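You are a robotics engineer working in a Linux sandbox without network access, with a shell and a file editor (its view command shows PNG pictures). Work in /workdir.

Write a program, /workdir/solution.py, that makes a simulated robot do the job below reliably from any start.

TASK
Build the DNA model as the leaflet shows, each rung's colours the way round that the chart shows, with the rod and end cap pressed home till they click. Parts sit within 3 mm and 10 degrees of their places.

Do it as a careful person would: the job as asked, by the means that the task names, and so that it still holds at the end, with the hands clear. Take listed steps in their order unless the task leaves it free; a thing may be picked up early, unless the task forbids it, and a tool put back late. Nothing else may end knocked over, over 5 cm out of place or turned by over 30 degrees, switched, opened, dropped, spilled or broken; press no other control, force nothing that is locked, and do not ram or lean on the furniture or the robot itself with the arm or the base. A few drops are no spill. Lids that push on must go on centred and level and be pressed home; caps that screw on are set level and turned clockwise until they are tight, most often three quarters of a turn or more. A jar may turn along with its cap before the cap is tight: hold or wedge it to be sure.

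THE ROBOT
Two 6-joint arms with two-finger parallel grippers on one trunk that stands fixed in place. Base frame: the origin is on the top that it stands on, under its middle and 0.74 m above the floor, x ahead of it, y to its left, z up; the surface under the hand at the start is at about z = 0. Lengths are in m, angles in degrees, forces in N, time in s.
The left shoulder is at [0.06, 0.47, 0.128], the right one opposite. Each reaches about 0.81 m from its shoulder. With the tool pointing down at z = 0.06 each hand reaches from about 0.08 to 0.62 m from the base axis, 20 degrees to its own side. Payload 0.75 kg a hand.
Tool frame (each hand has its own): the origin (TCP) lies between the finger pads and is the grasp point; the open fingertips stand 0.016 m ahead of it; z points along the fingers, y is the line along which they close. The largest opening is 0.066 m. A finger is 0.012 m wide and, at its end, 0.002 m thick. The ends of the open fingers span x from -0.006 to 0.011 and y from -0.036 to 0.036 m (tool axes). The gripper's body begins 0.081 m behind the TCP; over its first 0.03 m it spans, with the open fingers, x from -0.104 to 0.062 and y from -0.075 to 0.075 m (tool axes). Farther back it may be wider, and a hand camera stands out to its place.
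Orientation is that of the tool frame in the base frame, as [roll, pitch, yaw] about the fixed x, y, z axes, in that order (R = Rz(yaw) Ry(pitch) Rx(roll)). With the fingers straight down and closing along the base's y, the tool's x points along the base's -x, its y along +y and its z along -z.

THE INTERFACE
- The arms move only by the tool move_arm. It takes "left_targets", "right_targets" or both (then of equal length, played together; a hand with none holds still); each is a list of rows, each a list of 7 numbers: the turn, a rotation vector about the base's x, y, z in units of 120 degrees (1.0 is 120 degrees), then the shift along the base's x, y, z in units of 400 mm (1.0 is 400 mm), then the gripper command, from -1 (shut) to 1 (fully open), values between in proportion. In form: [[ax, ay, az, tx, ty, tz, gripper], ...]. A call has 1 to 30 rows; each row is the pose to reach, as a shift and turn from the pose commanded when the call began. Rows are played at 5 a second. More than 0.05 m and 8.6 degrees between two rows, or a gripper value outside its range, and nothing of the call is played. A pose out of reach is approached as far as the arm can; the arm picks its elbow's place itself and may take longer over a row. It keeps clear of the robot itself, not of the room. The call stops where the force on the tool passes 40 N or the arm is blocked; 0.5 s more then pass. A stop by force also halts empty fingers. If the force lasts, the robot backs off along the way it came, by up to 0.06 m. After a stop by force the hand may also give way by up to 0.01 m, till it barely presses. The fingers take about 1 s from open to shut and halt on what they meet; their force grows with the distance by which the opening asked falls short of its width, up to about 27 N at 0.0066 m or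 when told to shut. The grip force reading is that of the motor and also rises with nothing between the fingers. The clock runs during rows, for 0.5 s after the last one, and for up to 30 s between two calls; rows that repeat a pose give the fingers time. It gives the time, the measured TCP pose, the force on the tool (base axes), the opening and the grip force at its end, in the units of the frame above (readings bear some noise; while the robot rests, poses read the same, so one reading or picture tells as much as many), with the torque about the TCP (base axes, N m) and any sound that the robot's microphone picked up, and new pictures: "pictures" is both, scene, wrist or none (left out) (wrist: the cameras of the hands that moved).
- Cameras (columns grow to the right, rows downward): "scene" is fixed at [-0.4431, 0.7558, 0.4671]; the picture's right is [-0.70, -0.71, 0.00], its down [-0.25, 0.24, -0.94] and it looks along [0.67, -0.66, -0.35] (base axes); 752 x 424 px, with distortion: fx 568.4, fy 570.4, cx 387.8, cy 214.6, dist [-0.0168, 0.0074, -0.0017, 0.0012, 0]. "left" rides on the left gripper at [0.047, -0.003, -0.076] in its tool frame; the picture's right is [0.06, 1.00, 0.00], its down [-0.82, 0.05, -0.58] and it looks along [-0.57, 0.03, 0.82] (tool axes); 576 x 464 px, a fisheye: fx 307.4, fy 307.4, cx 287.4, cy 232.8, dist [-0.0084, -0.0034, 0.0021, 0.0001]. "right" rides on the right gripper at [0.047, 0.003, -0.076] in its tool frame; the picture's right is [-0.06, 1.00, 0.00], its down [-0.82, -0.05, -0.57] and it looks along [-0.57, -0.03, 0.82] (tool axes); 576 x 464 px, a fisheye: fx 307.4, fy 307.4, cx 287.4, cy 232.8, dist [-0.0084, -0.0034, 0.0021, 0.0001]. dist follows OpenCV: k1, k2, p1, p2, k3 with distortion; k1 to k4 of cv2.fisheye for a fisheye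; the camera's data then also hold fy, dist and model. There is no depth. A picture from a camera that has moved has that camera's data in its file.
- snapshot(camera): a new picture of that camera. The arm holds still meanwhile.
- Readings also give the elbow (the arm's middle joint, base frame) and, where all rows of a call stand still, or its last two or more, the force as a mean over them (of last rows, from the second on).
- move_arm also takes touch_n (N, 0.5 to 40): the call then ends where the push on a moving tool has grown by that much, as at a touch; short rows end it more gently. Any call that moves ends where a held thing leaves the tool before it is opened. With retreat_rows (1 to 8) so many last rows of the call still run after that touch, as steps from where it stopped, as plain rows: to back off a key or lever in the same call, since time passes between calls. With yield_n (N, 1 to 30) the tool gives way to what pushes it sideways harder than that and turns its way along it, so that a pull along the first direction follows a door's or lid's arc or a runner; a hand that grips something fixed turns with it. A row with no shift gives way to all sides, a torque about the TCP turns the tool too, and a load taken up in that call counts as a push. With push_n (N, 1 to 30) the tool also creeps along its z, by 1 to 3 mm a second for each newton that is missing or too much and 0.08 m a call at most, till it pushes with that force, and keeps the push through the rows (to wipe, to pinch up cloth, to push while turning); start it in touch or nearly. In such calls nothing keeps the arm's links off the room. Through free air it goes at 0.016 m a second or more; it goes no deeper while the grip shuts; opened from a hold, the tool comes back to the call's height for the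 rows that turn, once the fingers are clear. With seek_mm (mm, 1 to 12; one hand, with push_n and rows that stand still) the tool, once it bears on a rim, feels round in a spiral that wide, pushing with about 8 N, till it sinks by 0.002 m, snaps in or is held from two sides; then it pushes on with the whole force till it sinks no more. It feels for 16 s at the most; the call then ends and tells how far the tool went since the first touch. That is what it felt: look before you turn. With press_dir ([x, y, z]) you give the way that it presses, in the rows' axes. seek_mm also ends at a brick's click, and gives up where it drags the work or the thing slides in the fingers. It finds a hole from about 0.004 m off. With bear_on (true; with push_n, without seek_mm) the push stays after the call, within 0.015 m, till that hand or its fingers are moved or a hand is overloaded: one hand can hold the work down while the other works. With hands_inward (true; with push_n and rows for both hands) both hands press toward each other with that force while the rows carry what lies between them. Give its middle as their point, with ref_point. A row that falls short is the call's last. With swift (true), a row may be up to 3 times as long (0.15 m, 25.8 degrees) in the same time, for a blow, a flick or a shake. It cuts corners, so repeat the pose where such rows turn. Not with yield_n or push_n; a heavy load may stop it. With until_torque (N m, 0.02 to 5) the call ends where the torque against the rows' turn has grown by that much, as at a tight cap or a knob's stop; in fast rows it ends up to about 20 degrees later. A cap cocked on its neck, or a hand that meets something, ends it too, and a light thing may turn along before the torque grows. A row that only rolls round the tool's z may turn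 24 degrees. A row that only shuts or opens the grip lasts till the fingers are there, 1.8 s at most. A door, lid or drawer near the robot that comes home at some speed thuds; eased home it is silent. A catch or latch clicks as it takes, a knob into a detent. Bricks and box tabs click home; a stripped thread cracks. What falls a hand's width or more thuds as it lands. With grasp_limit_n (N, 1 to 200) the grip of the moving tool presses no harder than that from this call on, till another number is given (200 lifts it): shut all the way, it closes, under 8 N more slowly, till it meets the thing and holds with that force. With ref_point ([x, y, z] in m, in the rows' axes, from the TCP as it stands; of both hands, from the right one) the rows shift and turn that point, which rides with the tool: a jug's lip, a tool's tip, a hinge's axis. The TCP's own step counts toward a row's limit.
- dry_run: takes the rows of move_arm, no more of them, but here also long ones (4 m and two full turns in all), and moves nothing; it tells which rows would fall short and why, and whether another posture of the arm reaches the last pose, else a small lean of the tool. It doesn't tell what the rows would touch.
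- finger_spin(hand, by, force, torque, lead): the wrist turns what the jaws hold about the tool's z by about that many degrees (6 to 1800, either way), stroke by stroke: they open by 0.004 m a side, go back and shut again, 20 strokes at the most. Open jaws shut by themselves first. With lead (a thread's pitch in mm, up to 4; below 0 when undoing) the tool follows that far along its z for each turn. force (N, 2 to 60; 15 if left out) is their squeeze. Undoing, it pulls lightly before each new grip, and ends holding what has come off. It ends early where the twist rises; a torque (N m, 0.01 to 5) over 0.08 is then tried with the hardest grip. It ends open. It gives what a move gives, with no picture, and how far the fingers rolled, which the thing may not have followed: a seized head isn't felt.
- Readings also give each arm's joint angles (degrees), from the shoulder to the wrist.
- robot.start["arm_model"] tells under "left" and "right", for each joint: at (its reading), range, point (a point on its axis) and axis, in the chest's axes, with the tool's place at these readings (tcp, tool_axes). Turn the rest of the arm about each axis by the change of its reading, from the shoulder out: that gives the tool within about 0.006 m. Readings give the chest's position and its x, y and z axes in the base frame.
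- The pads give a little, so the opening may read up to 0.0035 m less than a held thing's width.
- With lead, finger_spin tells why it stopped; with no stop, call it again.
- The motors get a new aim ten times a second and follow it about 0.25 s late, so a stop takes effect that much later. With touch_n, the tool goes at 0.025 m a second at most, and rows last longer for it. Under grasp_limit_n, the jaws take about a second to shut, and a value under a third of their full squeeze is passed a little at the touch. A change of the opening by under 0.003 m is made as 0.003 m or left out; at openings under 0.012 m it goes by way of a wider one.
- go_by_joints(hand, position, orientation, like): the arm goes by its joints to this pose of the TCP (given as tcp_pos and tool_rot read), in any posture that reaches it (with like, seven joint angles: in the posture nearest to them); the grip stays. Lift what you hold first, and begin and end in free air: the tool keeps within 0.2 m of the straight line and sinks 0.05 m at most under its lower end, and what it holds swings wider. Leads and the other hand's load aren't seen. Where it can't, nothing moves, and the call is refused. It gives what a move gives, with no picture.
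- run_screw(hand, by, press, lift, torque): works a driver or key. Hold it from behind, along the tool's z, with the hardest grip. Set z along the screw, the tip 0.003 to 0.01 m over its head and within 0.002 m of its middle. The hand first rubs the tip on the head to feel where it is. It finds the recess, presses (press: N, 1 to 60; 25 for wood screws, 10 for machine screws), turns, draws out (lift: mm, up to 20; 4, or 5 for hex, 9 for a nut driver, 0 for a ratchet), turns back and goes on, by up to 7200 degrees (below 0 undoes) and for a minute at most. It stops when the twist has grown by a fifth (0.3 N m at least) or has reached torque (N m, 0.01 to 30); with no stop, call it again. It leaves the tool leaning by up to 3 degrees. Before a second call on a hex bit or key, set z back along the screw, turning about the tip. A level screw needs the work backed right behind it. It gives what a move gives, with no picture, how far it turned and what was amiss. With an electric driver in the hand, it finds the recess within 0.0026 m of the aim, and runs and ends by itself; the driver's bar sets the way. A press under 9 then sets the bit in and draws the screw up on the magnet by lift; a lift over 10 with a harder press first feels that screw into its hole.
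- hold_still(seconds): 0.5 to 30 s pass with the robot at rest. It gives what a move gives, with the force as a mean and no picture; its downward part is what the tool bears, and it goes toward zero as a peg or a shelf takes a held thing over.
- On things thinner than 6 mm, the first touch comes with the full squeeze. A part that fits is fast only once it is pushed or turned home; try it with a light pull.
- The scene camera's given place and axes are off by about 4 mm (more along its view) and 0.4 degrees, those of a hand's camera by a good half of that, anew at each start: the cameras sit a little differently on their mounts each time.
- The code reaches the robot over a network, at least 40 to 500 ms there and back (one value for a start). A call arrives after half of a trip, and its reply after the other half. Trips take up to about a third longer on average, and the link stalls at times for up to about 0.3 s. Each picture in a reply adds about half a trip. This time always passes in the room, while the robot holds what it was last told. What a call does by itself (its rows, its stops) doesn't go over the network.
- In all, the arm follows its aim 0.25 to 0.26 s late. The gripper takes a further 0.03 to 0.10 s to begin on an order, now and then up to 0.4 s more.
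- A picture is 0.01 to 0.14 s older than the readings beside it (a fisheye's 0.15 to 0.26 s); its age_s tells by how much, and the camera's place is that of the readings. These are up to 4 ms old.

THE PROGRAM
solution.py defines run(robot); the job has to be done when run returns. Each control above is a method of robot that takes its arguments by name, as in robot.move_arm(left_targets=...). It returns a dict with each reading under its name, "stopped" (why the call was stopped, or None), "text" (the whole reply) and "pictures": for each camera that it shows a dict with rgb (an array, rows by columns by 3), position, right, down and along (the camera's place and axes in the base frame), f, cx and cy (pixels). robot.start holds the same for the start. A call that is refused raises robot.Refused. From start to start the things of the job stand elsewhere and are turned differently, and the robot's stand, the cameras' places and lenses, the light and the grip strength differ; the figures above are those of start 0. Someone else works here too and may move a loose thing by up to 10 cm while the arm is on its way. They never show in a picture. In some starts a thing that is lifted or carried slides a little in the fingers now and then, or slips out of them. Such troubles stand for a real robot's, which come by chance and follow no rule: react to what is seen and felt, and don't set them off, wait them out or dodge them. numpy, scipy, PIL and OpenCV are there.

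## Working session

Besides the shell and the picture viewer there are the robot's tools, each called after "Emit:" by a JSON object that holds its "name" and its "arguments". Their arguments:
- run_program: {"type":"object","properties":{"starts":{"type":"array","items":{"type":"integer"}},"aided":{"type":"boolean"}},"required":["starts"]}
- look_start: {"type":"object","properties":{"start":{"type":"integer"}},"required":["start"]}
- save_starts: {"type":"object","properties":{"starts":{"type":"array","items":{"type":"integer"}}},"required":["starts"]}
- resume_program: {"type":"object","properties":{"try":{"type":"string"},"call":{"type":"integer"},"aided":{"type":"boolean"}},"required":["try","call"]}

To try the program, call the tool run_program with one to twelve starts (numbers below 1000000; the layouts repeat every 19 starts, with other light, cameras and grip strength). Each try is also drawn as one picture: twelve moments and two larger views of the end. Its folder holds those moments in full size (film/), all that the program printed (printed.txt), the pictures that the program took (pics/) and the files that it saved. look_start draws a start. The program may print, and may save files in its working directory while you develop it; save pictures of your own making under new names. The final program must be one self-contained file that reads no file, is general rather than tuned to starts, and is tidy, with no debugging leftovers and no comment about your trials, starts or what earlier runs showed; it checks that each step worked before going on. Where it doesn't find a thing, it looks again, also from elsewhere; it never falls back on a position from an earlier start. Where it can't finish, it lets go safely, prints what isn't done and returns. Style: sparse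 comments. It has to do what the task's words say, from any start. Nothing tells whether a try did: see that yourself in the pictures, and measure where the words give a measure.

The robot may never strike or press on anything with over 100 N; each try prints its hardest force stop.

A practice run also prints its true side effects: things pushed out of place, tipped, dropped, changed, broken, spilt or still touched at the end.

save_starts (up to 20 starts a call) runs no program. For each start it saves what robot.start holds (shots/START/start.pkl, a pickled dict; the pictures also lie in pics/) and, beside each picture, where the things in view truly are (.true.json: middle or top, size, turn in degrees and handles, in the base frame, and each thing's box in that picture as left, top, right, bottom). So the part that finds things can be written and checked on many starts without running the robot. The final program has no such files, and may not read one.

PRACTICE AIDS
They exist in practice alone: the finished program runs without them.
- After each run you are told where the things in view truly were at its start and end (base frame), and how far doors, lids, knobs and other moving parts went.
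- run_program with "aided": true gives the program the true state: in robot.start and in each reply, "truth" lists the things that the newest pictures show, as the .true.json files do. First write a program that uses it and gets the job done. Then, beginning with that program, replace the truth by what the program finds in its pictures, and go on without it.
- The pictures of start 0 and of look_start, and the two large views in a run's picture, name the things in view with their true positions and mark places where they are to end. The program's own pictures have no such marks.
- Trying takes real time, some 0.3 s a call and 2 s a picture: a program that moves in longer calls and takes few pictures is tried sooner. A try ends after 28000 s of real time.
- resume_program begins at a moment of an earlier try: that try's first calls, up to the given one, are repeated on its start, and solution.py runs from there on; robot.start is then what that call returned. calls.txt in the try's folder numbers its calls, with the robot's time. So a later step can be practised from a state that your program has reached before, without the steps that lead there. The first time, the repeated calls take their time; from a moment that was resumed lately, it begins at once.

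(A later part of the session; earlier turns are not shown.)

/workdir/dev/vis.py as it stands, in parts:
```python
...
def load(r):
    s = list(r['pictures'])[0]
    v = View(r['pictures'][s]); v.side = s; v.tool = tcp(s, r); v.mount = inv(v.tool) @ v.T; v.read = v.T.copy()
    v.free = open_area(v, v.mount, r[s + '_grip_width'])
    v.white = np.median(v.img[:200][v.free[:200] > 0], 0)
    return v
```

```bash
cd /workdir; ls -la . dev runs; wc -l dev/*.py; cat dev/kin.py dev/arm1.py dev/exp1.py dev/rec.py
```

```text
.:
total 36
drwxr-xr-x  7 agent agent 4096 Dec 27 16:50 .
drwxr-xr-x 22 root  root  4096 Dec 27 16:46 ..
drwxr-xr-x  2 agent agent 4096 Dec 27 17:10 dev
drwxr-xr-x  2 agent agent 4096 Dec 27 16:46 pics
drwxr-xr-x 12 agent agent 4096 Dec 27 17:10 runs
drwxr-xr-x 21 agent agent 4096 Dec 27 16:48 shots
-rw-r--r--  1 agent agent 6235 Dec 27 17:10 solution.py
drwxr-xr-x  3 agent agent 4096 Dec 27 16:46 start0

dev:
total 56
drwxr-xr-x 2 agent agent  4096 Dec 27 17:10 .
drwxr-xr-x 7 agent agent  4096 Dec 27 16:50 ..
-rw-r--r-- 1 agent agent  2308 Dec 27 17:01 arm1.py
-rw-r--r-- 1 agent agent  2344 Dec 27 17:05 ba0.py
-rw-r--r-- 1 agent agent  3080 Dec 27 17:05 ba1.py
-rw-r--r-- 1 agent agent  1816 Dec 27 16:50 base0.py
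-rw-r--r-- 1 agent agent  1045 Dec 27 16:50 cam.py
-rw-r--r-- 1 agent agent  1269 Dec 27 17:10 exp1.py
-rw-r--r-- 1 agent agent   656 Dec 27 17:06 kfit.py
-rw-r--r-- 1 agent agent  2190 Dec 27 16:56 kin.py
-rw-r--r-- 1 agent agent   468 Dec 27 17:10 rec.py
-rw-r--r-- 1 agent agent 10236 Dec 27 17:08 vis.py

runs:
total 48
drwxr-xr-x 12 agent agent 4096 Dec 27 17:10 .
drwxr-xr-x  7 agent agent 4096 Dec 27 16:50 ..
drwxr-xr-x  4 agent agent 4096 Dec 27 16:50 002_start1
drwxr-xr-x  4 agent agent 4096 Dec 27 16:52 003_start1
drwxr-xr-x  4 agent agent 4096 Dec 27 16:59 004_start1
drwxr-xr-x  4 agent agent 4096 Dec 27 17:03 005_start1
drwxr-xr-x  4 agent agent 4096 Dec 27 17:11 006_start0
drwxr-xr-x  4 agent agent 4096 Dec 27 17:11 006_start15
drwxr-xr-x  4 agent agent 4096 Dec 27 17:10 006_start18
drwxr-xr-x  4 agent agent 4096 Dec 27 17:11 006_start3
drwxr-xr-x  4 agent agent 4096 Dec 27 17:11 006_start4
drwxr-xr-x  4 agent agent 4096 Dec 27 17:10 006_start8
   57 dev/arm1.py
   37 dev/ba0.py
   54 dev/ba1.py
   45 dev/base0.py
   23 dev/cam.py
   22 dev/exp1.py
   13 dev/kfit.py
   39 dev/kin.py
   16 dev/rec.py
  171 dev/vis.py
  477 total
import numpy as np
from scipy.spatial.transform import Rotation as Rot
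RAD = np.pi / 180
def rx(a): c, s = np.cos(a), np.sin(a); return np.array([[1, 0, 0], [0, c, -s], [0, s, c]])
def ry(a): c, s = np.cos(a), np.sin(a); return np.array([[c, 0, s], [0, 1, 0], [-s, 0, c]])
def rz(a): c, s = np.cos(a), np.sin(a); return np.array([[c, -s, 0], [s, c, 0], [0, 0, 1]])
def pose(R=np.eye(3), p=(0, 0, 0)):
    T = np.eye(4); T[:3, :3] = R; T[:3, 3] = p
    return T
def inv(T): return pose(T[:3, :3].T, -T[:3, :3].T @ T[:3, 3])
def wrap(a): return (a + np.pi) % (2 * np.pi) - np.pi
UPPER = np.array([0.05955, 0, 0.3]); FORE = 0.3; HAND = 0.1997
def shoulder(side): return np.array([0.06, 0.47 if side == 'left' else -0.47, 0.128])
def chain(side, q):
    p0 = shoulder(side)
    R1 = rz(q[0]); R2 = R1 @ ry(q[1]); p1 = p0 + R2 @ UPPER
    R3 = R2 @ ry(q[2]); p2 = p1 + R3[:, 2] * FORE
    R4 = R3 @ rz(q[3]); R5 = R4 @ ry(q[4]); R6 = R5 @ rz(q[5])
    return [p0, p0, p1, p2, p2, p2], [R1[:, 2], R2[:, 1], R3[:, 1], R4[:, 2], R5[:, 1], R6[:, 2]], pose(R6, p2 + R6[:, 2] * HAND)
def fk(side, q): return chain(side, q)[2]
def ik(side, T, near=None):
    w = T[:3, 3] - T[:3, 2] * HAND - shoulder(side)
    q0 = np.arctan2(w[1], w[0]); r = np.hypot(w[0], w[1]); d2 = r * r + w[2] ** 2
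    L = np.linalg.norm(UPPER); off = np.arctan2(UPPER[0], UPPER[2])
    c = (d2 - L * L - FORE * FORE) / (2 * L * FORE)
    if c > 1: return None
    e = np.arccos(c)
    q1 = np.arctan2(r, w[2]) - np.arctan2(FORE * np.sin(e), L + FORE * np.cos(e)) - off
    q2 = e + off
    M = (rz(q0) @ ry(q1 + q2)).T @ T[:3, :3]
    q = np.array([q0, q1, q2, np.arctan2(M[1, 2], M[0, 2]), np.arccos(np.clip(M[2, 2], -1, 1)), np.arctan2(M[2, 1], -M[2, 0])])
    if near is not None:
        f = np.array([q0, q1, q2, wrap(q[3] + np.pi), -q[4], wrap(q[5] + np.pi)])
        if np.abs(f - near).sum() < np.abs(q - near).sum(): return f
    return q
def joints(side, r):
    q = np.array(r[side + '_joint angles'])[[0, 1, 3, 4, 5, 6]] * RAD
    return q * ([-1, 1, 1, -1, 1, -1] if side == 'left' else 1)
def tcp(side, r): return pose(Rot.from_euler('xyz', r[side + '_tool_rot'], degrees=True).as_matrix(), r[side + '_tcp_pos'])
import pickle
SLACK = np.array([0.3, 0.45, 0.5, 0.12, 0.12, 0.15]) * RAD

def hand(az, pitch, p, flip=False):
    R = rz(az * RAD) @ ry((pitch + 90) * RAD)
    return pose(R @ rz(np.pi) if flip else R, p)

def between(A, B, f):
    rv = Rot.from_matrix(B[:3, :3] @ A[:3, :3].T).as_rotvec()
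    return pose(Rot.from_rotvec(rv * f).as_matrix() @ A[:3, :3], A[:3, 3] + f * (B[:3, 3] - A[:3, 3]))

def apart(A, B):
    return np.linalg.norm(A[:3, 3] - B[:3, 3]), np.linalg.norm(Rot.from_matrix(B[:3, :3] @ A[:3, :3].T).as_rotvec(degrees=True))

LOG = []
class Arm:
    def __init__(s, robot, side):
        s.robot, s.side = robot, side
        s.lead = np.zeros(6); s.g = 1.0
        s.take(robot.start)
    def take(s, r):
        s.r = r
        s.T = tcp(s.side, r)
        q = joints(s.side, r)
        qi = ik(s.side, s.T, q)
        s.q = q if qi is None or np.abs(qi - q).max() > 0.5 * RAD else qi
    def play(s, qs, hold=1, **kw):
        q0, C0 = s.q, fk(s.side, s.q + s.lead)
        lead, last, rows = s.lead.copy(), s.q, []
        for q in qs:
            d = q - last; last = q
            lead = np.where(np.abs(d) > 0.02 * RAD, np.sign(d) * SLACK, lead)
            C = fk(s.side, q + lead)
            rows.append([*Rot.from_matrix(C[:3, :3] @ C0[:3, :3].T).as_rotvec(degrees=True) / 120, *(C[:3, 3] - C0[:3, 3]) / 0.4, s.g])
        rows += rows[-1:] * hold
        s.take(s.robot.move_arm(**{s.side + '_targets': np.array(rows).tolist()}, **kw))
        s.lead = np.clip(last + lead - s.q, -SLACK, SLACK)
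    def go(s, T, step=0.03, astep=7.0, g=None, **kw):
        if g is not None: s.g = g
        d, a = apart(s.T, T)
        n = max(1, int(np.ceil(max(d / step, a / astep))))
        qs, q = [], s.q
        for i in range(n):
            q = ik(s.side, between(s.T, T, (i + 1) / n), q); qs.append(q)
        while qs:
            s.play(qs[:25], **kw); qs = qs[25:]
    def settle(s, T, tol=0.0007, tries=8, **kw):
        errs = []
        for i in range(tries):
            s.go(T, **kw)
            errs.append(np.round((s.T - T)[:3, 3] * 1000, 1).tolist())
            if apart(s.T, T)[0] < tol: break
        return errs
    def snap(s, tag, **extra):
        r = dict(s.r); r.update(s.robot.snapshot(camera=s.side)); r.update(extra)
        LOG.append((tag, r))
        return r
def free(s, T, **kw):
    q1 = ik(s.side, T)
    f = np.linspace(0, 1, 41); Ts = [fk(s.side, s.q + (q1 - s.q) * k) for k in f]
    d = np.array([apart(a, b) for a, b in zip(Ts, Ts[1:])]).max(0) * 40
    n = int(np.ceil(max(d[0] / .04, d[1] / 7.5, np.abs(q1 - s.q).max() / RAD / 10, 1)))
    qs = [s.q + (q1 - s.q) * (k + 1) / n for k in range(n)]
    while qs:
        s.play(qs[:25], **kw); qs = qs[25:]
    if any('reach' in k for k in s.r): print('short', s.r['text'][-600:])

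def run(robot):
    L, R = Arm(robot, 'left'), Arm(robot, 'right')
    for A, s in ((L, 1), (R, -1)):
        T = A.T.copy(); T[2, 3] = .3; A.go(T)
    for A, s in ((L, 1), (R, -1)):
        free(A, hand(0, 90, [.36, .42 * s, .3]))
    for A, s in ((L, 1), (R, -1)):
        for x, y, z, az, p, flip in ((.36, .42, .3, 0, 90, 0), (.36, .22, .3, 0, 90, 0), (.24, .14, .3, 0, 100, 0), (.22, .33, .3, 0, 110, 0),
                                     (.28, .1, .3, -70, 75, 0), (.27, .06, .29, -30, 60, 1), (.27, .06, .17, -25, 60, 1), (.27, .06, .17, -90, 60, 0), (.27, .06, .29, -100, 60, 1), (.27, .06, .15, -100, 60, 1)):
            free(A, hand(az * s, p, [x, y * s, z], flip)); A.snap('s')
        free(A, hand(0, 90, [.27, .1 * s, .3]))
        free(A, hand(0, 90, [.3, .42 * s, .3]))


import pickle as _pk, time as _tm
class _Rec:
    def __init__(s, robot):
        s._r, s.start, s.Refused = robot, robot.start, robot.Refused
        s._f = open('rec.pkl', 'wb'); _pk.dump(('start', {}, robot.start), s._f)
    def __getattr__(s, name):
        def call(**kw):
            r = getattr(s._r, name)(**kw)
            _pk.dump((name, kw, r), s._f); s._f.flush()
            return r
        return call
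_run = run
def run(robot):
    _run(_Rec(robot))
```

```bash
cd /workdir; cat dev/vis.py dev/ba0.py dev/ba1.py dev/kfit.py
```

```text
import cv2
from kin import *

GAMMA = 2.2
TINT = dict(table=(1, 1, 1), red=(.88, .24, .25), green=(.22, .58, .33), blue=(.22, .36, .95), yellow=(1.08, .87, .15),
            hub=(.62, .64, .78), hole=(.1, .1, .12), white=(1.2, 1.2, 1.2), dark=(.26, .27, .32), foot=(.32, .46, .63),
            black=(.2, .2, .24), orange=(1.0, .44, .14), steel=(.85, .86, 1.0), wood=(.85, .62, .42), card=(.95, .96, 1.1))
G = dict(hub_r=.014, hub_h=.017, hole=.0054, bx1=.042, by=.0085, bz0=.002, bz1=.015, wx=.05, wz=.0085, wr=.008, dx=.0476, dy=.0155, dz=.0165, dr=.0065,
         fx=.075, fy=.055, fh=.008, fcy=0., disc_r=.031, disc_h=.018, boss_r=.015, boss_h=.031, fhole=.0053, sx=.038, sy0=-.049, sy1=-.039, sh=.018, gx=.0355, gy0=-.046, gy1=-.042,
         cap_r=.012, cap_h=.024)

def rung_shape(a, b, G=G):
    S = [('cyl', (G['hub_r'], 0, G['hub_h']), 'hub'), ('cyl', (G['hole'], G['hub_h'], G['hub_h'] + 1e-5), 'hole')]
    for s, c in ((1, a), (-1, b)):
        x = sorted((s * .011, s * G['bx1']))
        S += [('box', (x[0], -G['by'], G['bz0'], x[1], G['by'], G['bz1']), c), ('ball', (s * G['wx'], 0, G['wz'], G['wr']), 'white'),
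              ('ball', (s * G['dx'], s * G['dy'], G['dz'], G['dr']), 'dark')]
    return S
def foot_shape(G=G):
    return [('box', (-G['fx'], G['fcy'] - G['fy'], 0, G['fx'], G['fcy'] + G['fy'], G['fh']), 'foot'), ('cyl', (G['disc_r'], G['fh'], G['disc_h']), 'foot'),
            ('cyl', (G['boss_r'], G['disc_h'], G['boss_h']), 'foot'), ('cyl', (G['fhole'], G['boss_h'], G['boss_h'] + 1e-5), 'hole'),
            ('box', (-G['sx'], G['sy0'], G['fh'], G['sx'], G['sy1'], G['sh']), 'foot'),
            ('box', (-G['gx'], G['gy0'], G['sh'], G['gx'], G['gy1'], G['sh'] + 1e-5), 'hole')]
def spacer_shape(G=G):
    return [('cyl', (G['hub_r'], 0, G['hub_h']), 'black'), ('cyl', (G['hole'], G['hub_h'], G['hub_h'] + 1e-5), 'hole')]
def cap_shape(G=G):
    return [('cyl', (G['cap_r'], 0, G['cap_h']), 'orange')]

def move(T, P): return P @ T[:3, :3].T + T[:3, 3]
def unit(v): return v / np.maximum(np.linalg.norm(v, axis=-1, keepdims=True), 1e-12)
def twist(x): return pose(Rot.from_rotvec(x[3:]).as_matrix(), x[:3])

class View:
    def __init__(s, pic):
        s.img = pic["rgb"].astype(np.float32); s.lin = 255 * (s.img / 255) ** GAMMA
        s.f = np.array([pic['f'], pic['fy']]); s.c = np.array([pic['cx'], pic['cy']]); s.k = np.array(pic['dist'])
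        u, _, v = np.linalg.svd(np.array([pic['right'], pic['down'], pic['along']]).T)
        s.T = pose(u @ v, pic['position'])
    def bend(s, t):
        t2 = t * t
        return 1 + t2 * (s.k[0] + t2 * (s.k[1] + t2 * (s.k[2] + t2 * s.k[3])))
    def pixel(s, Q):
        r = np.maximum(np.hypot(Q[..., 0], Q[..., 1]), 1e-12); t = np.arctan2(r, Q[..., 2])
        return s.c + s.f * Q[..., :2] * (t * s.bend(t) / r)[..., None]
    def project(s, P): return s.pixel(move(inv(s.T), P))
    def beam(s, uv):
        x = (np.asarray(uv, float) - s.c) / s.f
        td = np.maximum(np.linalg.norm(x, axis=-1), 1e-9); t = td
        for _ in range(4): t = td / s.bend(t)
        return np.concatenate([x * (np.sin(t) / td)[..., None], np.cos(t)[..., None]], -1)
    def ray(s, uv): return s.beam(uv) @ s.T[:3, :3].T
    def on_level(s, uv, z):
        d = s.ray(uv)
        return s.T[:3, 3] + d * ((z - s.T[2, 3]) / np.minimum(d[..., 2], -1e-3))[..., None]
    def at(s, uv, img=None):
        uv = np.asarray(uv, np.float32)
        m = uv.reshape(-1, uv.shape[-2], 2)
        out = cv2.remap(s.img if img is None else img, m, None, cv2.INTER_LINEAR, borderMode=cv2.BORDER_REPLICATE)
        return out.reshape(uv.shape[:-1] + out.shape[2:])

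def hit(kind, g, o, d):
    """Distance along each ray to a solid, and how far the face that is hit looks up."""
    with np.errstate(all='ignore'):
        if kind == 'ball':
            w = o - g[:3]; b = d @ w; t = -b - np.sqrt(b * b - w @ w + g[3] ** 2)
            return np.where(t > 0, t, np.inf), np.full(len(d), .6)
        if kind == 'box':
            a, b = (g[:3] - o) / d, (g[3:] - o) / d
            lo, hi = np.minimum(a, b), np.maximum(a, b)
            t, far, up = lo.max(1), hi.min(1), lo.argmax(1) == 2
        else:
            A = (d[:, :2] ** 2).sum(1); B = d[:, :2] @ o[:2]
            w = np.sqrt(B * B - A * (o[:2] @ o[:2] - g[0] ** 2))
            a, b = (g[1] - o[2]) / d[:, 2], (g[2] - o[2]) / d[:, 2]
            t = np.maximum((-B - w) / A, np.minimum(a, b)); far = np.minimum((-B + w) / A, np.maximum(a, b))
            up = np.minimum(a, b) > (-B - w) / A
        return np.where((t <= far) & (t > 0), t, np.inf), (up & (d[:, 2] < 0)) * 1.

def cast(scene, d):
    """scene: (shape, pose in the camera) pairs. Gives depth and expected colour for camera rays."""
    depth = np.full(len(d), np.inf); col = np.ones((len(d), 3)); who = np.full(len(d), -1)
    for i, (shape, T) in enumerate(scene):
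        o, dd = -T[:3, 3] @ T[:3, :3], d @ T[:3, :3]
        for kind, g, c in shape:
            t, up = hit(kind, np.array(g), o, dd)
            m = t < depth
            depth[m] = t[m]; col[m] = np.array(TINT[c]) * (.6 + .4 * up[m, None]); who[m] = i
    return depth, col, who

def outline(shape, eye, gap=.003):
    P, D = [], []
    def line(a, b):
        a, b = np.array(a), np.array(b)
        n = int(min(np.linalg.norm(b - a) / gap, 30))
        if n: P.append(a + (b - a) * ((np.arange(n) + .5) / n)[:, None]); D.append(np.tile(unit(b - a), (n, 1)))
    def ring(c, u, v, r, n):
        a = np.arange(n)[:, None] * 2 * np.pi / n
        P.append(c + r * (u * np.cos(a) + v * np.sin(a))); D.append(v * np.cos(a) - u * np.sin(a))
    X, Y, Z = np.eye(3)
    for kind, g, _ in shape:
        if kind == 'ball':
            w = eye - g[:3]; k = g[3] ** 2 / (w @ w); u = unit(np.cross(w, (.1, .2, 1)))
            ring(g[:3] + k * w, u, unit(np.cross(w, u)), g[3] * np.sqrt(1 - k), 20)
        elif kind == 'cyl':
            for z in g[1:] if g[2] - g[1] > 1e-4 else g[2:]: ring(z * Z, X, Y, g[0], 16 if g[0] < .008 else 32)
            for s in (1, -1):
                a = np.arctan2(eye[1], eye[0]) + s * np.arccos(min(1, g[0] / np.hypot(*eye[:2])))
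                p = g[0] * (X * np.cos(a) + Y * np.sin(a)); line(p + g[1] * Z, p + g[2] * Z)
        else:
            for i in range(3):
                for j in range(4):
                    a = np.array(g[:3], float); k1, k2 = (i + 1) % 3, (i + 2) % 3
                    a[k1], a[k2] = g[k1 + 3 * (j & 1)], g[k2 + 3 * (j >> 1)]
                    b = a.copy(); b[i] = g[i + 3]
                    if g[5] - g[2] > 1e-4 or a[2] == g[5]: line(a, b)
    return np.vstack(P), np.vstack(D)

def edges(view, scene, i, reach, free=None, counts=None):
    """Match the outline of scene[i] with the picture: model points, image normals, found pixels, weights."""
    shape, T = scene[i]
    P, D = outline(shape, -T[:3, 3] @ T[:3, :3])
    idx = np.arange(len(P))
    Q = move(T, P); uv = view.pixel(Q); t = unit(view.pixel(move(T, P + 1e-4 * D)) - uv); n = t[:, ::-1] * (1, -1)
    N = len(P); dist = np.linalg.norm(Q, axis=1)
    depth, col, _ = cast(scene, np.vstack([Q / dist[:, None], view.beam(uv + 1.2 * n), view.beam(uv - 1.2 * n), view.beam(uv + 2.8 * n), view.beam(uv - 2.8 * n)]))
    col = col.reshape(5, N, 3); step = (col[1] - col[2]) * view.white
    size = np.linalg.norm(step, axis=1)
    ok = (depth[:N] > dist - .0012) & (size > .07 * np.linalg.norm(view.white)) & (np.abs(col[1] - col[3]).max(1) + np.abs(col[2] - col[4]).max(1) < .05)
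    ok &= view.at(uv[None], view.free)[0] > .99
    if ok.sum() < 3: return np.zeros((0, 3)), np.zeros((0, 2)), np.zeros((0, 2)), np.zeros(0), idx[:0], 0
    P, uv, t, n, step, size, idx = (a[ok] for a in (P, uv, t, n, step, size, idx))
    s = np.arange(-reach - 1.5, reach + 1.6, .5)
    prof = sum(view.at(uv[:, None] + n[:, None] * s[:, None] + k * t[:, None]) for k in (-1, 0, 1)) / 3
    grad = prof[:, 4:] - prof[:, :-4]; s = s[2:-2]
    g = np.einsum('nsc,nc->ns', grad, step / size[:, None])
    g = g * (np.clip(g / (np.linalg.norm(grad, axis=2) + 1e-6), 0, 1) ** 2)
    score = np.minimum(g[:, 1:-1], .6 * size[:, None]) * (1 - .5 * (s[1:-1] / reach) ** 2) * (g[:, 1:-1] >= g[:, :-2]) * (g[:, 1:-1] >= g[:, 2:])
    j = score.argmax(1) + 1; r = np.arange(len(j))
    a, b, c = g[r, j - 1], g[r, j], g[r, j + 1]
    off = s[j] + .25 * (a - c) / np.minimum(a - 2 * b + c, -1e-6)
    k = np.linspace(-2.5, 2.5, 11)
    lin = sum(view.at(uv[:, None] + n[:, None] * (off[:, None] + k)[..., None] + m * t[:, None], view.lin) for m in (-1, 0, 1))
    span = lin[:, -2:].mean(1) - lin[:, :2].mean(1)
    level = np.einsum('nsc,nc->ns', lin - lin[:, :2].mean(1, keepdims=True), span) / ((span ** 2).sum(1, keepdims=True) + 1e-6)
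    off = off + np.clip((.5 - level[:, 1:-1].mean(1)) * 4.5, -1, 1)
    good = (score.max(1) > 0) & (b > .15 * size) & (b > 3)
    w = np.clip(b / 25, .3, 1)
    return P[good], n[good], (uv + n * off[:, None])[good], w[good], idx[good], len(j)

FINGER = np.array([(.0062, 0, .016), (-.0062, 0, .016), (.0062, .002, .016), (-.0062, .002, .016), (.023, .02, -.034), (-.023, .02, -.034),
                   (.030, .001, -.052), (-.030, .001, -.052), (.030, .02, -.052), (-.030, .02, -.052), (.031, .001, -.06), (.031, .02, -.06),
                   (-.031, .001, -.06), (.02, .002, -.09), (-.024, .002, -.09), (.02, .02, -.09), (-.024, .02, -.09)])

def open_area(view, mount, width, grow=5):
    h, w = view.img.shape[:2]
    m = np.ones((h, w), np.uint8)
    f = np.linspace(0, 1, 12)[:, None, None, None]
    for s in (1, -1):
        P = move(inv(mount), (FINGER + (0, width / 2, 0)) * (1, s, 1))
        uv = view.pixel(P[:, None] * f + P[None] * (1 - f)).reshape(-1, 2)
        cv2.fillConvexPoly(m, cv2.convexHull(np.round(uv).astype(np.int32)), 0)
    v, u = np.mgrid[:h, :w]
    m[(np.hypot(u - view.c[0], v - view.c[1]) > 328) | (v > 440)] = 0
    return cv2.erode(m, np.ones((2 * grow + 1,) * 2, np.uint8), borderValue=0).astype(np.float32)

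def load(r):
    s = list(r['pictures'])[0]
    v = View(r['pictures'][s]); v.side = s; v.tool = tcp(s, r); v.mount = inv(v.tool) @ v.T; v.read = v.T.copy()
    v.free = open_area(v, v.mount, r[s + '_grip_width'])
    v.white = np.median(v.img[:200][v.free[:200] > 0], 0)
    return v
import sys; sys.path.insert(0,'dev')
from vis import *
import pickle
np.set_printoptions(precision=2,suppress=True,linewidth=200)
def shape_of(name,G=G):
    return {'red and green rung':lambda:rung_shape('red','green',G),'yellow and blue rung':lambda:rung_shape('yellow','blue',G),'model foot':lambda:foot_shape(G),'black spacer':lambda:spacer_shape(G)}[name]()
def truth_objs(r):
    return [(t['name'],pose(rz(t['yaw']*RAD),t['centre'][:2]+[0])) for t in r['truth'] if t['name'] in('red and green rung','yellow and blue rung','model foot','black spacer')]
def draw(v,scene,im=None,S=2):
    if im is None: im=cv2.resize(v.img[:,:,::-1].astype(np.uint8),None,fx=S,fy=S,interpolation=cv2.INTER_CUBIC)
    for sh,T in scene:
        P,D=outline(sh,-T[:3,3]@T[:3,:3],.0015); Q=move(T,P); d=np.linalg.norm(Q,axis=1)
        ok=cast(scene,Q/d[:,None])[0]>d-.0012
        for u in v.pixel(Q[ok]): cv2.circle(im,tuple(np.round((u+.5)*S-.5).astype(int).tolist()),0,(255,0,255),-1)
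    return im
def fit_cam(v,objs,reaches=(14,14,10,7,5,3,2,2),G=G):
    for reach in reaches:
        C=inv(v.T); sc=[(shape_of(n,G),C@T) for n,T in objs if (C@T)[2,3]>0.5*np.linalg.norm((C@T)[:3,3]) and np.linalg.norm((C@T)[:3,3])<.45]
        E=[edges(v,sc,i,reach) for i in range(len(sc))]
        Q=np.vstack([move(sc[i][1],e[0]) for i,e in enumerate(E)]); n,m,w=(np.concatenate([e[k] for e in E]) for k in(1,2,3))
        X=np.eye(4)
        for it in range(5):
            f=lambda T:((v.pixel(move(T,Q))-m)*n).sum(1)
            r=f(X); J=np.array([(f(twist(d*1e-6)@X)-r)/1e-6 for d in np.eye(6)]).T
            W=w/(1+(r/(.15*reach+.3))**2)
            x=-np.linalg.solve(J.T@(J*W[:,None])+np.diag([1e4]*3+[1e2]*3),J.T@(W*r)); X=twist(x)@X
        v.T=v.T@inv(X)
    return np.median(np.abs(r)),len(r),sum(e[5] for e in E)
if __name__=='__main__':
    L=pickle.load(open('runs/005_start1/log.pkl','rb'))
    objs=truth_objs(L[0][1]); out=[]; ims=[]
    for t,r in L[:17]:
        v=load(r); q=fit_cam(v,objs)
        E=v.T@inv(v.mount)
        print(t,q,(E-v.tool)[:3,3]*1000,Rot.from_matrix(v.tool[:3,:3].T@E[:3,:3]).as_rotvec(degrees=True),joints('right',r)/RAD)
        C=inv(v.T); ims.append(draw(v,[(shape_of(n),C@T) for n,T in objs if (C@T)[2,3]>0])[:600])
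    cv2.imwrite('/tmp/a.png',np.vstack([np.hstack([ims[i] for i in k]) for k in ((1,4),(8,16))]))
from ba0 import *
from scipy.optimize import least_squares
from scipy.sparse import lil_matrix
import vis
L=pickle.load(open('runs/005_start1/log.pkl','rb'))
print([ (r['stopped']) for t,r in L[:17]])
objs=truth_objs(L[0][1]); O0=[T.copy() for n,T in objs]
L3=pickle.load(open('runs/003_start1/log.pkl','rb'))
recs=[r for t,r in L if t in('calR','back0','back3','back5','spacer')]+[r for t,r in L3[13:17]]
V=[load(r) for r in recs]
keep=[]
for v in V:
    try: q=fit_cam(v,objs); keep.append(v)
    except Exception as e: print(e)
V=[v for v,r in zip(V,recs) if v in keep and v.side=='right']
keys=[k for k in G if k not in('cap_r','cap_h','fx')]
for rnd,reach in enumerate((5,3,2)):
    obs=[]
    for a,v in enumerate(V):
        C=inv(v.T); ids=[i for i,(n,T) in enumerate(objs) if (C@T)[2,3]>0.5*np.linalg.norm((C@T)[:3,3]) and np.linalg.norm((C@T)[:3,3])<.35]
        sc=[(shape_of(objs[i][0]),C@objs[i][1]) for i in ids]
            P,n,m,w,idx,_=edges(v,sc,k,reach)
            if len(P)<8: continue
            T=sc[k][1]; eye=-T[:3,3]@T[:3,:3]; dP=[]
            P0=outline(sc[k][0],eye)[0]
            for key in keys:
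                g=dict(G); g[key]+=1e-7
                P1=outline(shape_of(objs[i][0],g),eye)[0]
                if len(P1)!=len(P0): g[key]-=2e-7; P1=outline(shape_of(objs[i][0],g),eye)[0]; dP.append((P0-P1)[idx]/1e-7 if len(P1)==len(P0) else 0*P)
                else: dP.append((P1-P0)[idx]/1e-7)
            obs.append((a,i,P,n,m,w,np.array(dP)))
    nv,no,nk=len(V),len(objs),len(keys); N=6*nv+3*no+nk
    for it in range(3):
        H=np.zeros((N,N)); b=np.zeros(N); allr=[]
        for o,(a,i,P,n,m,w,dP) in enumerate(obs):
            v=V[a]; C=inv(v.T); T=objs[i][1]
            f=lambda X,Y,P:((v.pixel(move(X@C@T@Y,P))-m)*n).sum(1); I=np.eye(4)
            r=f(I,I,P); allr.append(r)
            J=[(f(twist(d*1e-6),I,P)-r)/1e-6 for d in np.eye(6)]+[(f(I,twist(d*1e-6),P)-r)/1e-6 for d in np.eye(6)[[0,1,5]]]+[(f(I,I,P+d*1e-6)-r)/1e-6 for d in dP]
            J=np.array(J).T; W=w/(1+(r/(.15*reach+.3))**2)
            ix=np.r_[6*a:6*a+6,6*nv+3*i:6*nv+3*i+3,N-nk:N]
            H[np.ix_(ix,ix)]+=J.T@(J*W[:,None]); b[ix]+=J.T@(W*r)
        for i,(n,T) in enumerate(objs):
            d=inv(O0[i])@T; ix=np.arange(6*nv+3*i,6*nv+3*i+3); w=np.array([1e8,1e8,1e4]); H[ix,ix]+=w; b[ix]+=w*[d[0,3],d[1,3],d[1,0]]
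        H+=np.eye(N)*10; H[np.arange(N-nk,N),np.arange(N-nk,N)]+=1e6
        x=-np.linalg.solve(H,b)
        for a,v in enumerate(V): v.T=v.T@inv(twist(x[6*a:6*a+6]))
        for i in range(no): d=x[6*nv+3*i:][:3]; objs[i]=(objs[i][0],objs[i][1]@pose(rz(d[2]),[d[0],d[1],0]))
        for k,key in enumerate(keys): G[key]+=x[N-nk+k]
        obs=[(a,i,P+np.einsum('k,knc->nc',x[N-nk:],dP),n,m,w,dP) for a,i,P,n,m,w,dP in obs]
    print(np.median(np.abs(np.concatenate(allr))),{k:round(float(G[k])*1000,2) for k in G})
print(np.array([(inv(a)@b[1])[[0,1,1],[3,3,0]]*[1000,1000,57.3] for a,b in zip(O0,objs)]).T)
pickle.dump(([(v.T,v.read,v.tool,v.mount) for v in V],G,objs),open('/tmp/ba.pkl','wb'))
from ba0 import *
from scipy.optimize import least_squares
Vs,G2,objs=pickle.load(open('/tmp/ba.pkl','rb'))
L=pickle.load(open('runs/005_start1/log.pkl','rb'))
L3=pickle.load(open('runs/003_start1/log.pkl','rb'))
recs=[r for t,r in L if t in('calR','back0','back3','back5')]+[r for t,r in L3[13:17]]
M=Vs[0][3]
M=pose(Rot.from_matrix([v[3][:3,:3] for v in Vs]).mean().as_matrix(),np.mean([v[3][:3,3] for v in Vs],0))
Q=[];QT=[]
for (T,read,tool,mount),r in zip(Vs,recs):
    qj=joints('right',r); q=ik('right',tool,qj); qt=ik('right',T@inv(M),q)
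    Q.append(q)
    print(np.round(q/RAD,1),'dq',np.round((qt-q)/RAD,2),'dp',np.round((T-read)[:3,3]*1000,1))
```

View /workdir/start0/pics/000_scene.png

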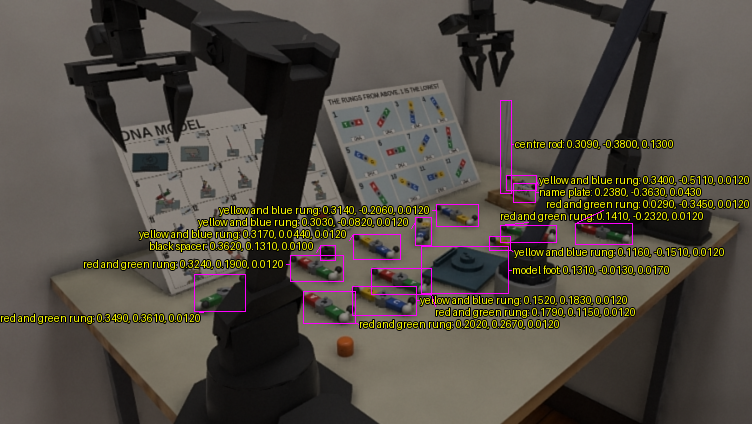

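```bash
cd /workdir; cat > dev/util.py <<'E'
import pickle, numpy as np, cv2
def recs(path):
    out=[]
    with open(path+'/rec.pkl','rb') as f:
        while True:
            try: out.append(pickle.load(f))
            except EOFError: return out
def shots(path):
    last=None; out=[]
    for name,kw,r in recs(path):
        if name=='snapshot':
            d=dict(last); d.update(r); out.append(d)
        else: last=r
    return out
def sheet(ims,cols,name,scale=1):
    ims=[np.ascontiguousarray(i) for i in ims]
    while len(ims)%cols: ims.append(np.zeros_like(ims[0]))
    im=np.vstack([np.hstack(ims[i:i+cols]) for i in range(0,len(ims),cols)])
    if scale!=1: im=cv2.resize(im,None,fx=scale,fy=scale,interpolation=cv2.INTER_AREA if scale<1 else cv2.INTER_CUBIC)
    cv2.imwrite(name,im)
E
cd dev; python -c "
from util import *
S=shots('../runs/006_start0')
print(len(S),S[0].keys())
sheet([list(s['pictures'].values())[0]['rgb'][:,:,::-1] for s in S[:10]],4,'/tmp/a.png',.85)
sheet([list(s['pictures'].values())[0]['rgb'][:,:,::-1] for s in S[10:]],4,'/tmp/b.png',.85)
"
```

```text
20 dict_keys(['stopped', 'text', 'time', 'left_tcp_pos', 'left_tool_rot', 'left_wrist_force', 'left_moment', 'left_grip_width', 'left_gripper_force', 'left_joint angles', 'left_elbow', 'right_tcp_pos', 'right_tool_rot', 'right_wrist_force', 'right_moment', 'right_grip_width', 'right_gripper_force', 'right_joint angles', 'right_elbow', "left joints allow a turn about the tool's z of", 'chest position', 'chest axes', 'truth', 'pictures', 'taken'])
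```

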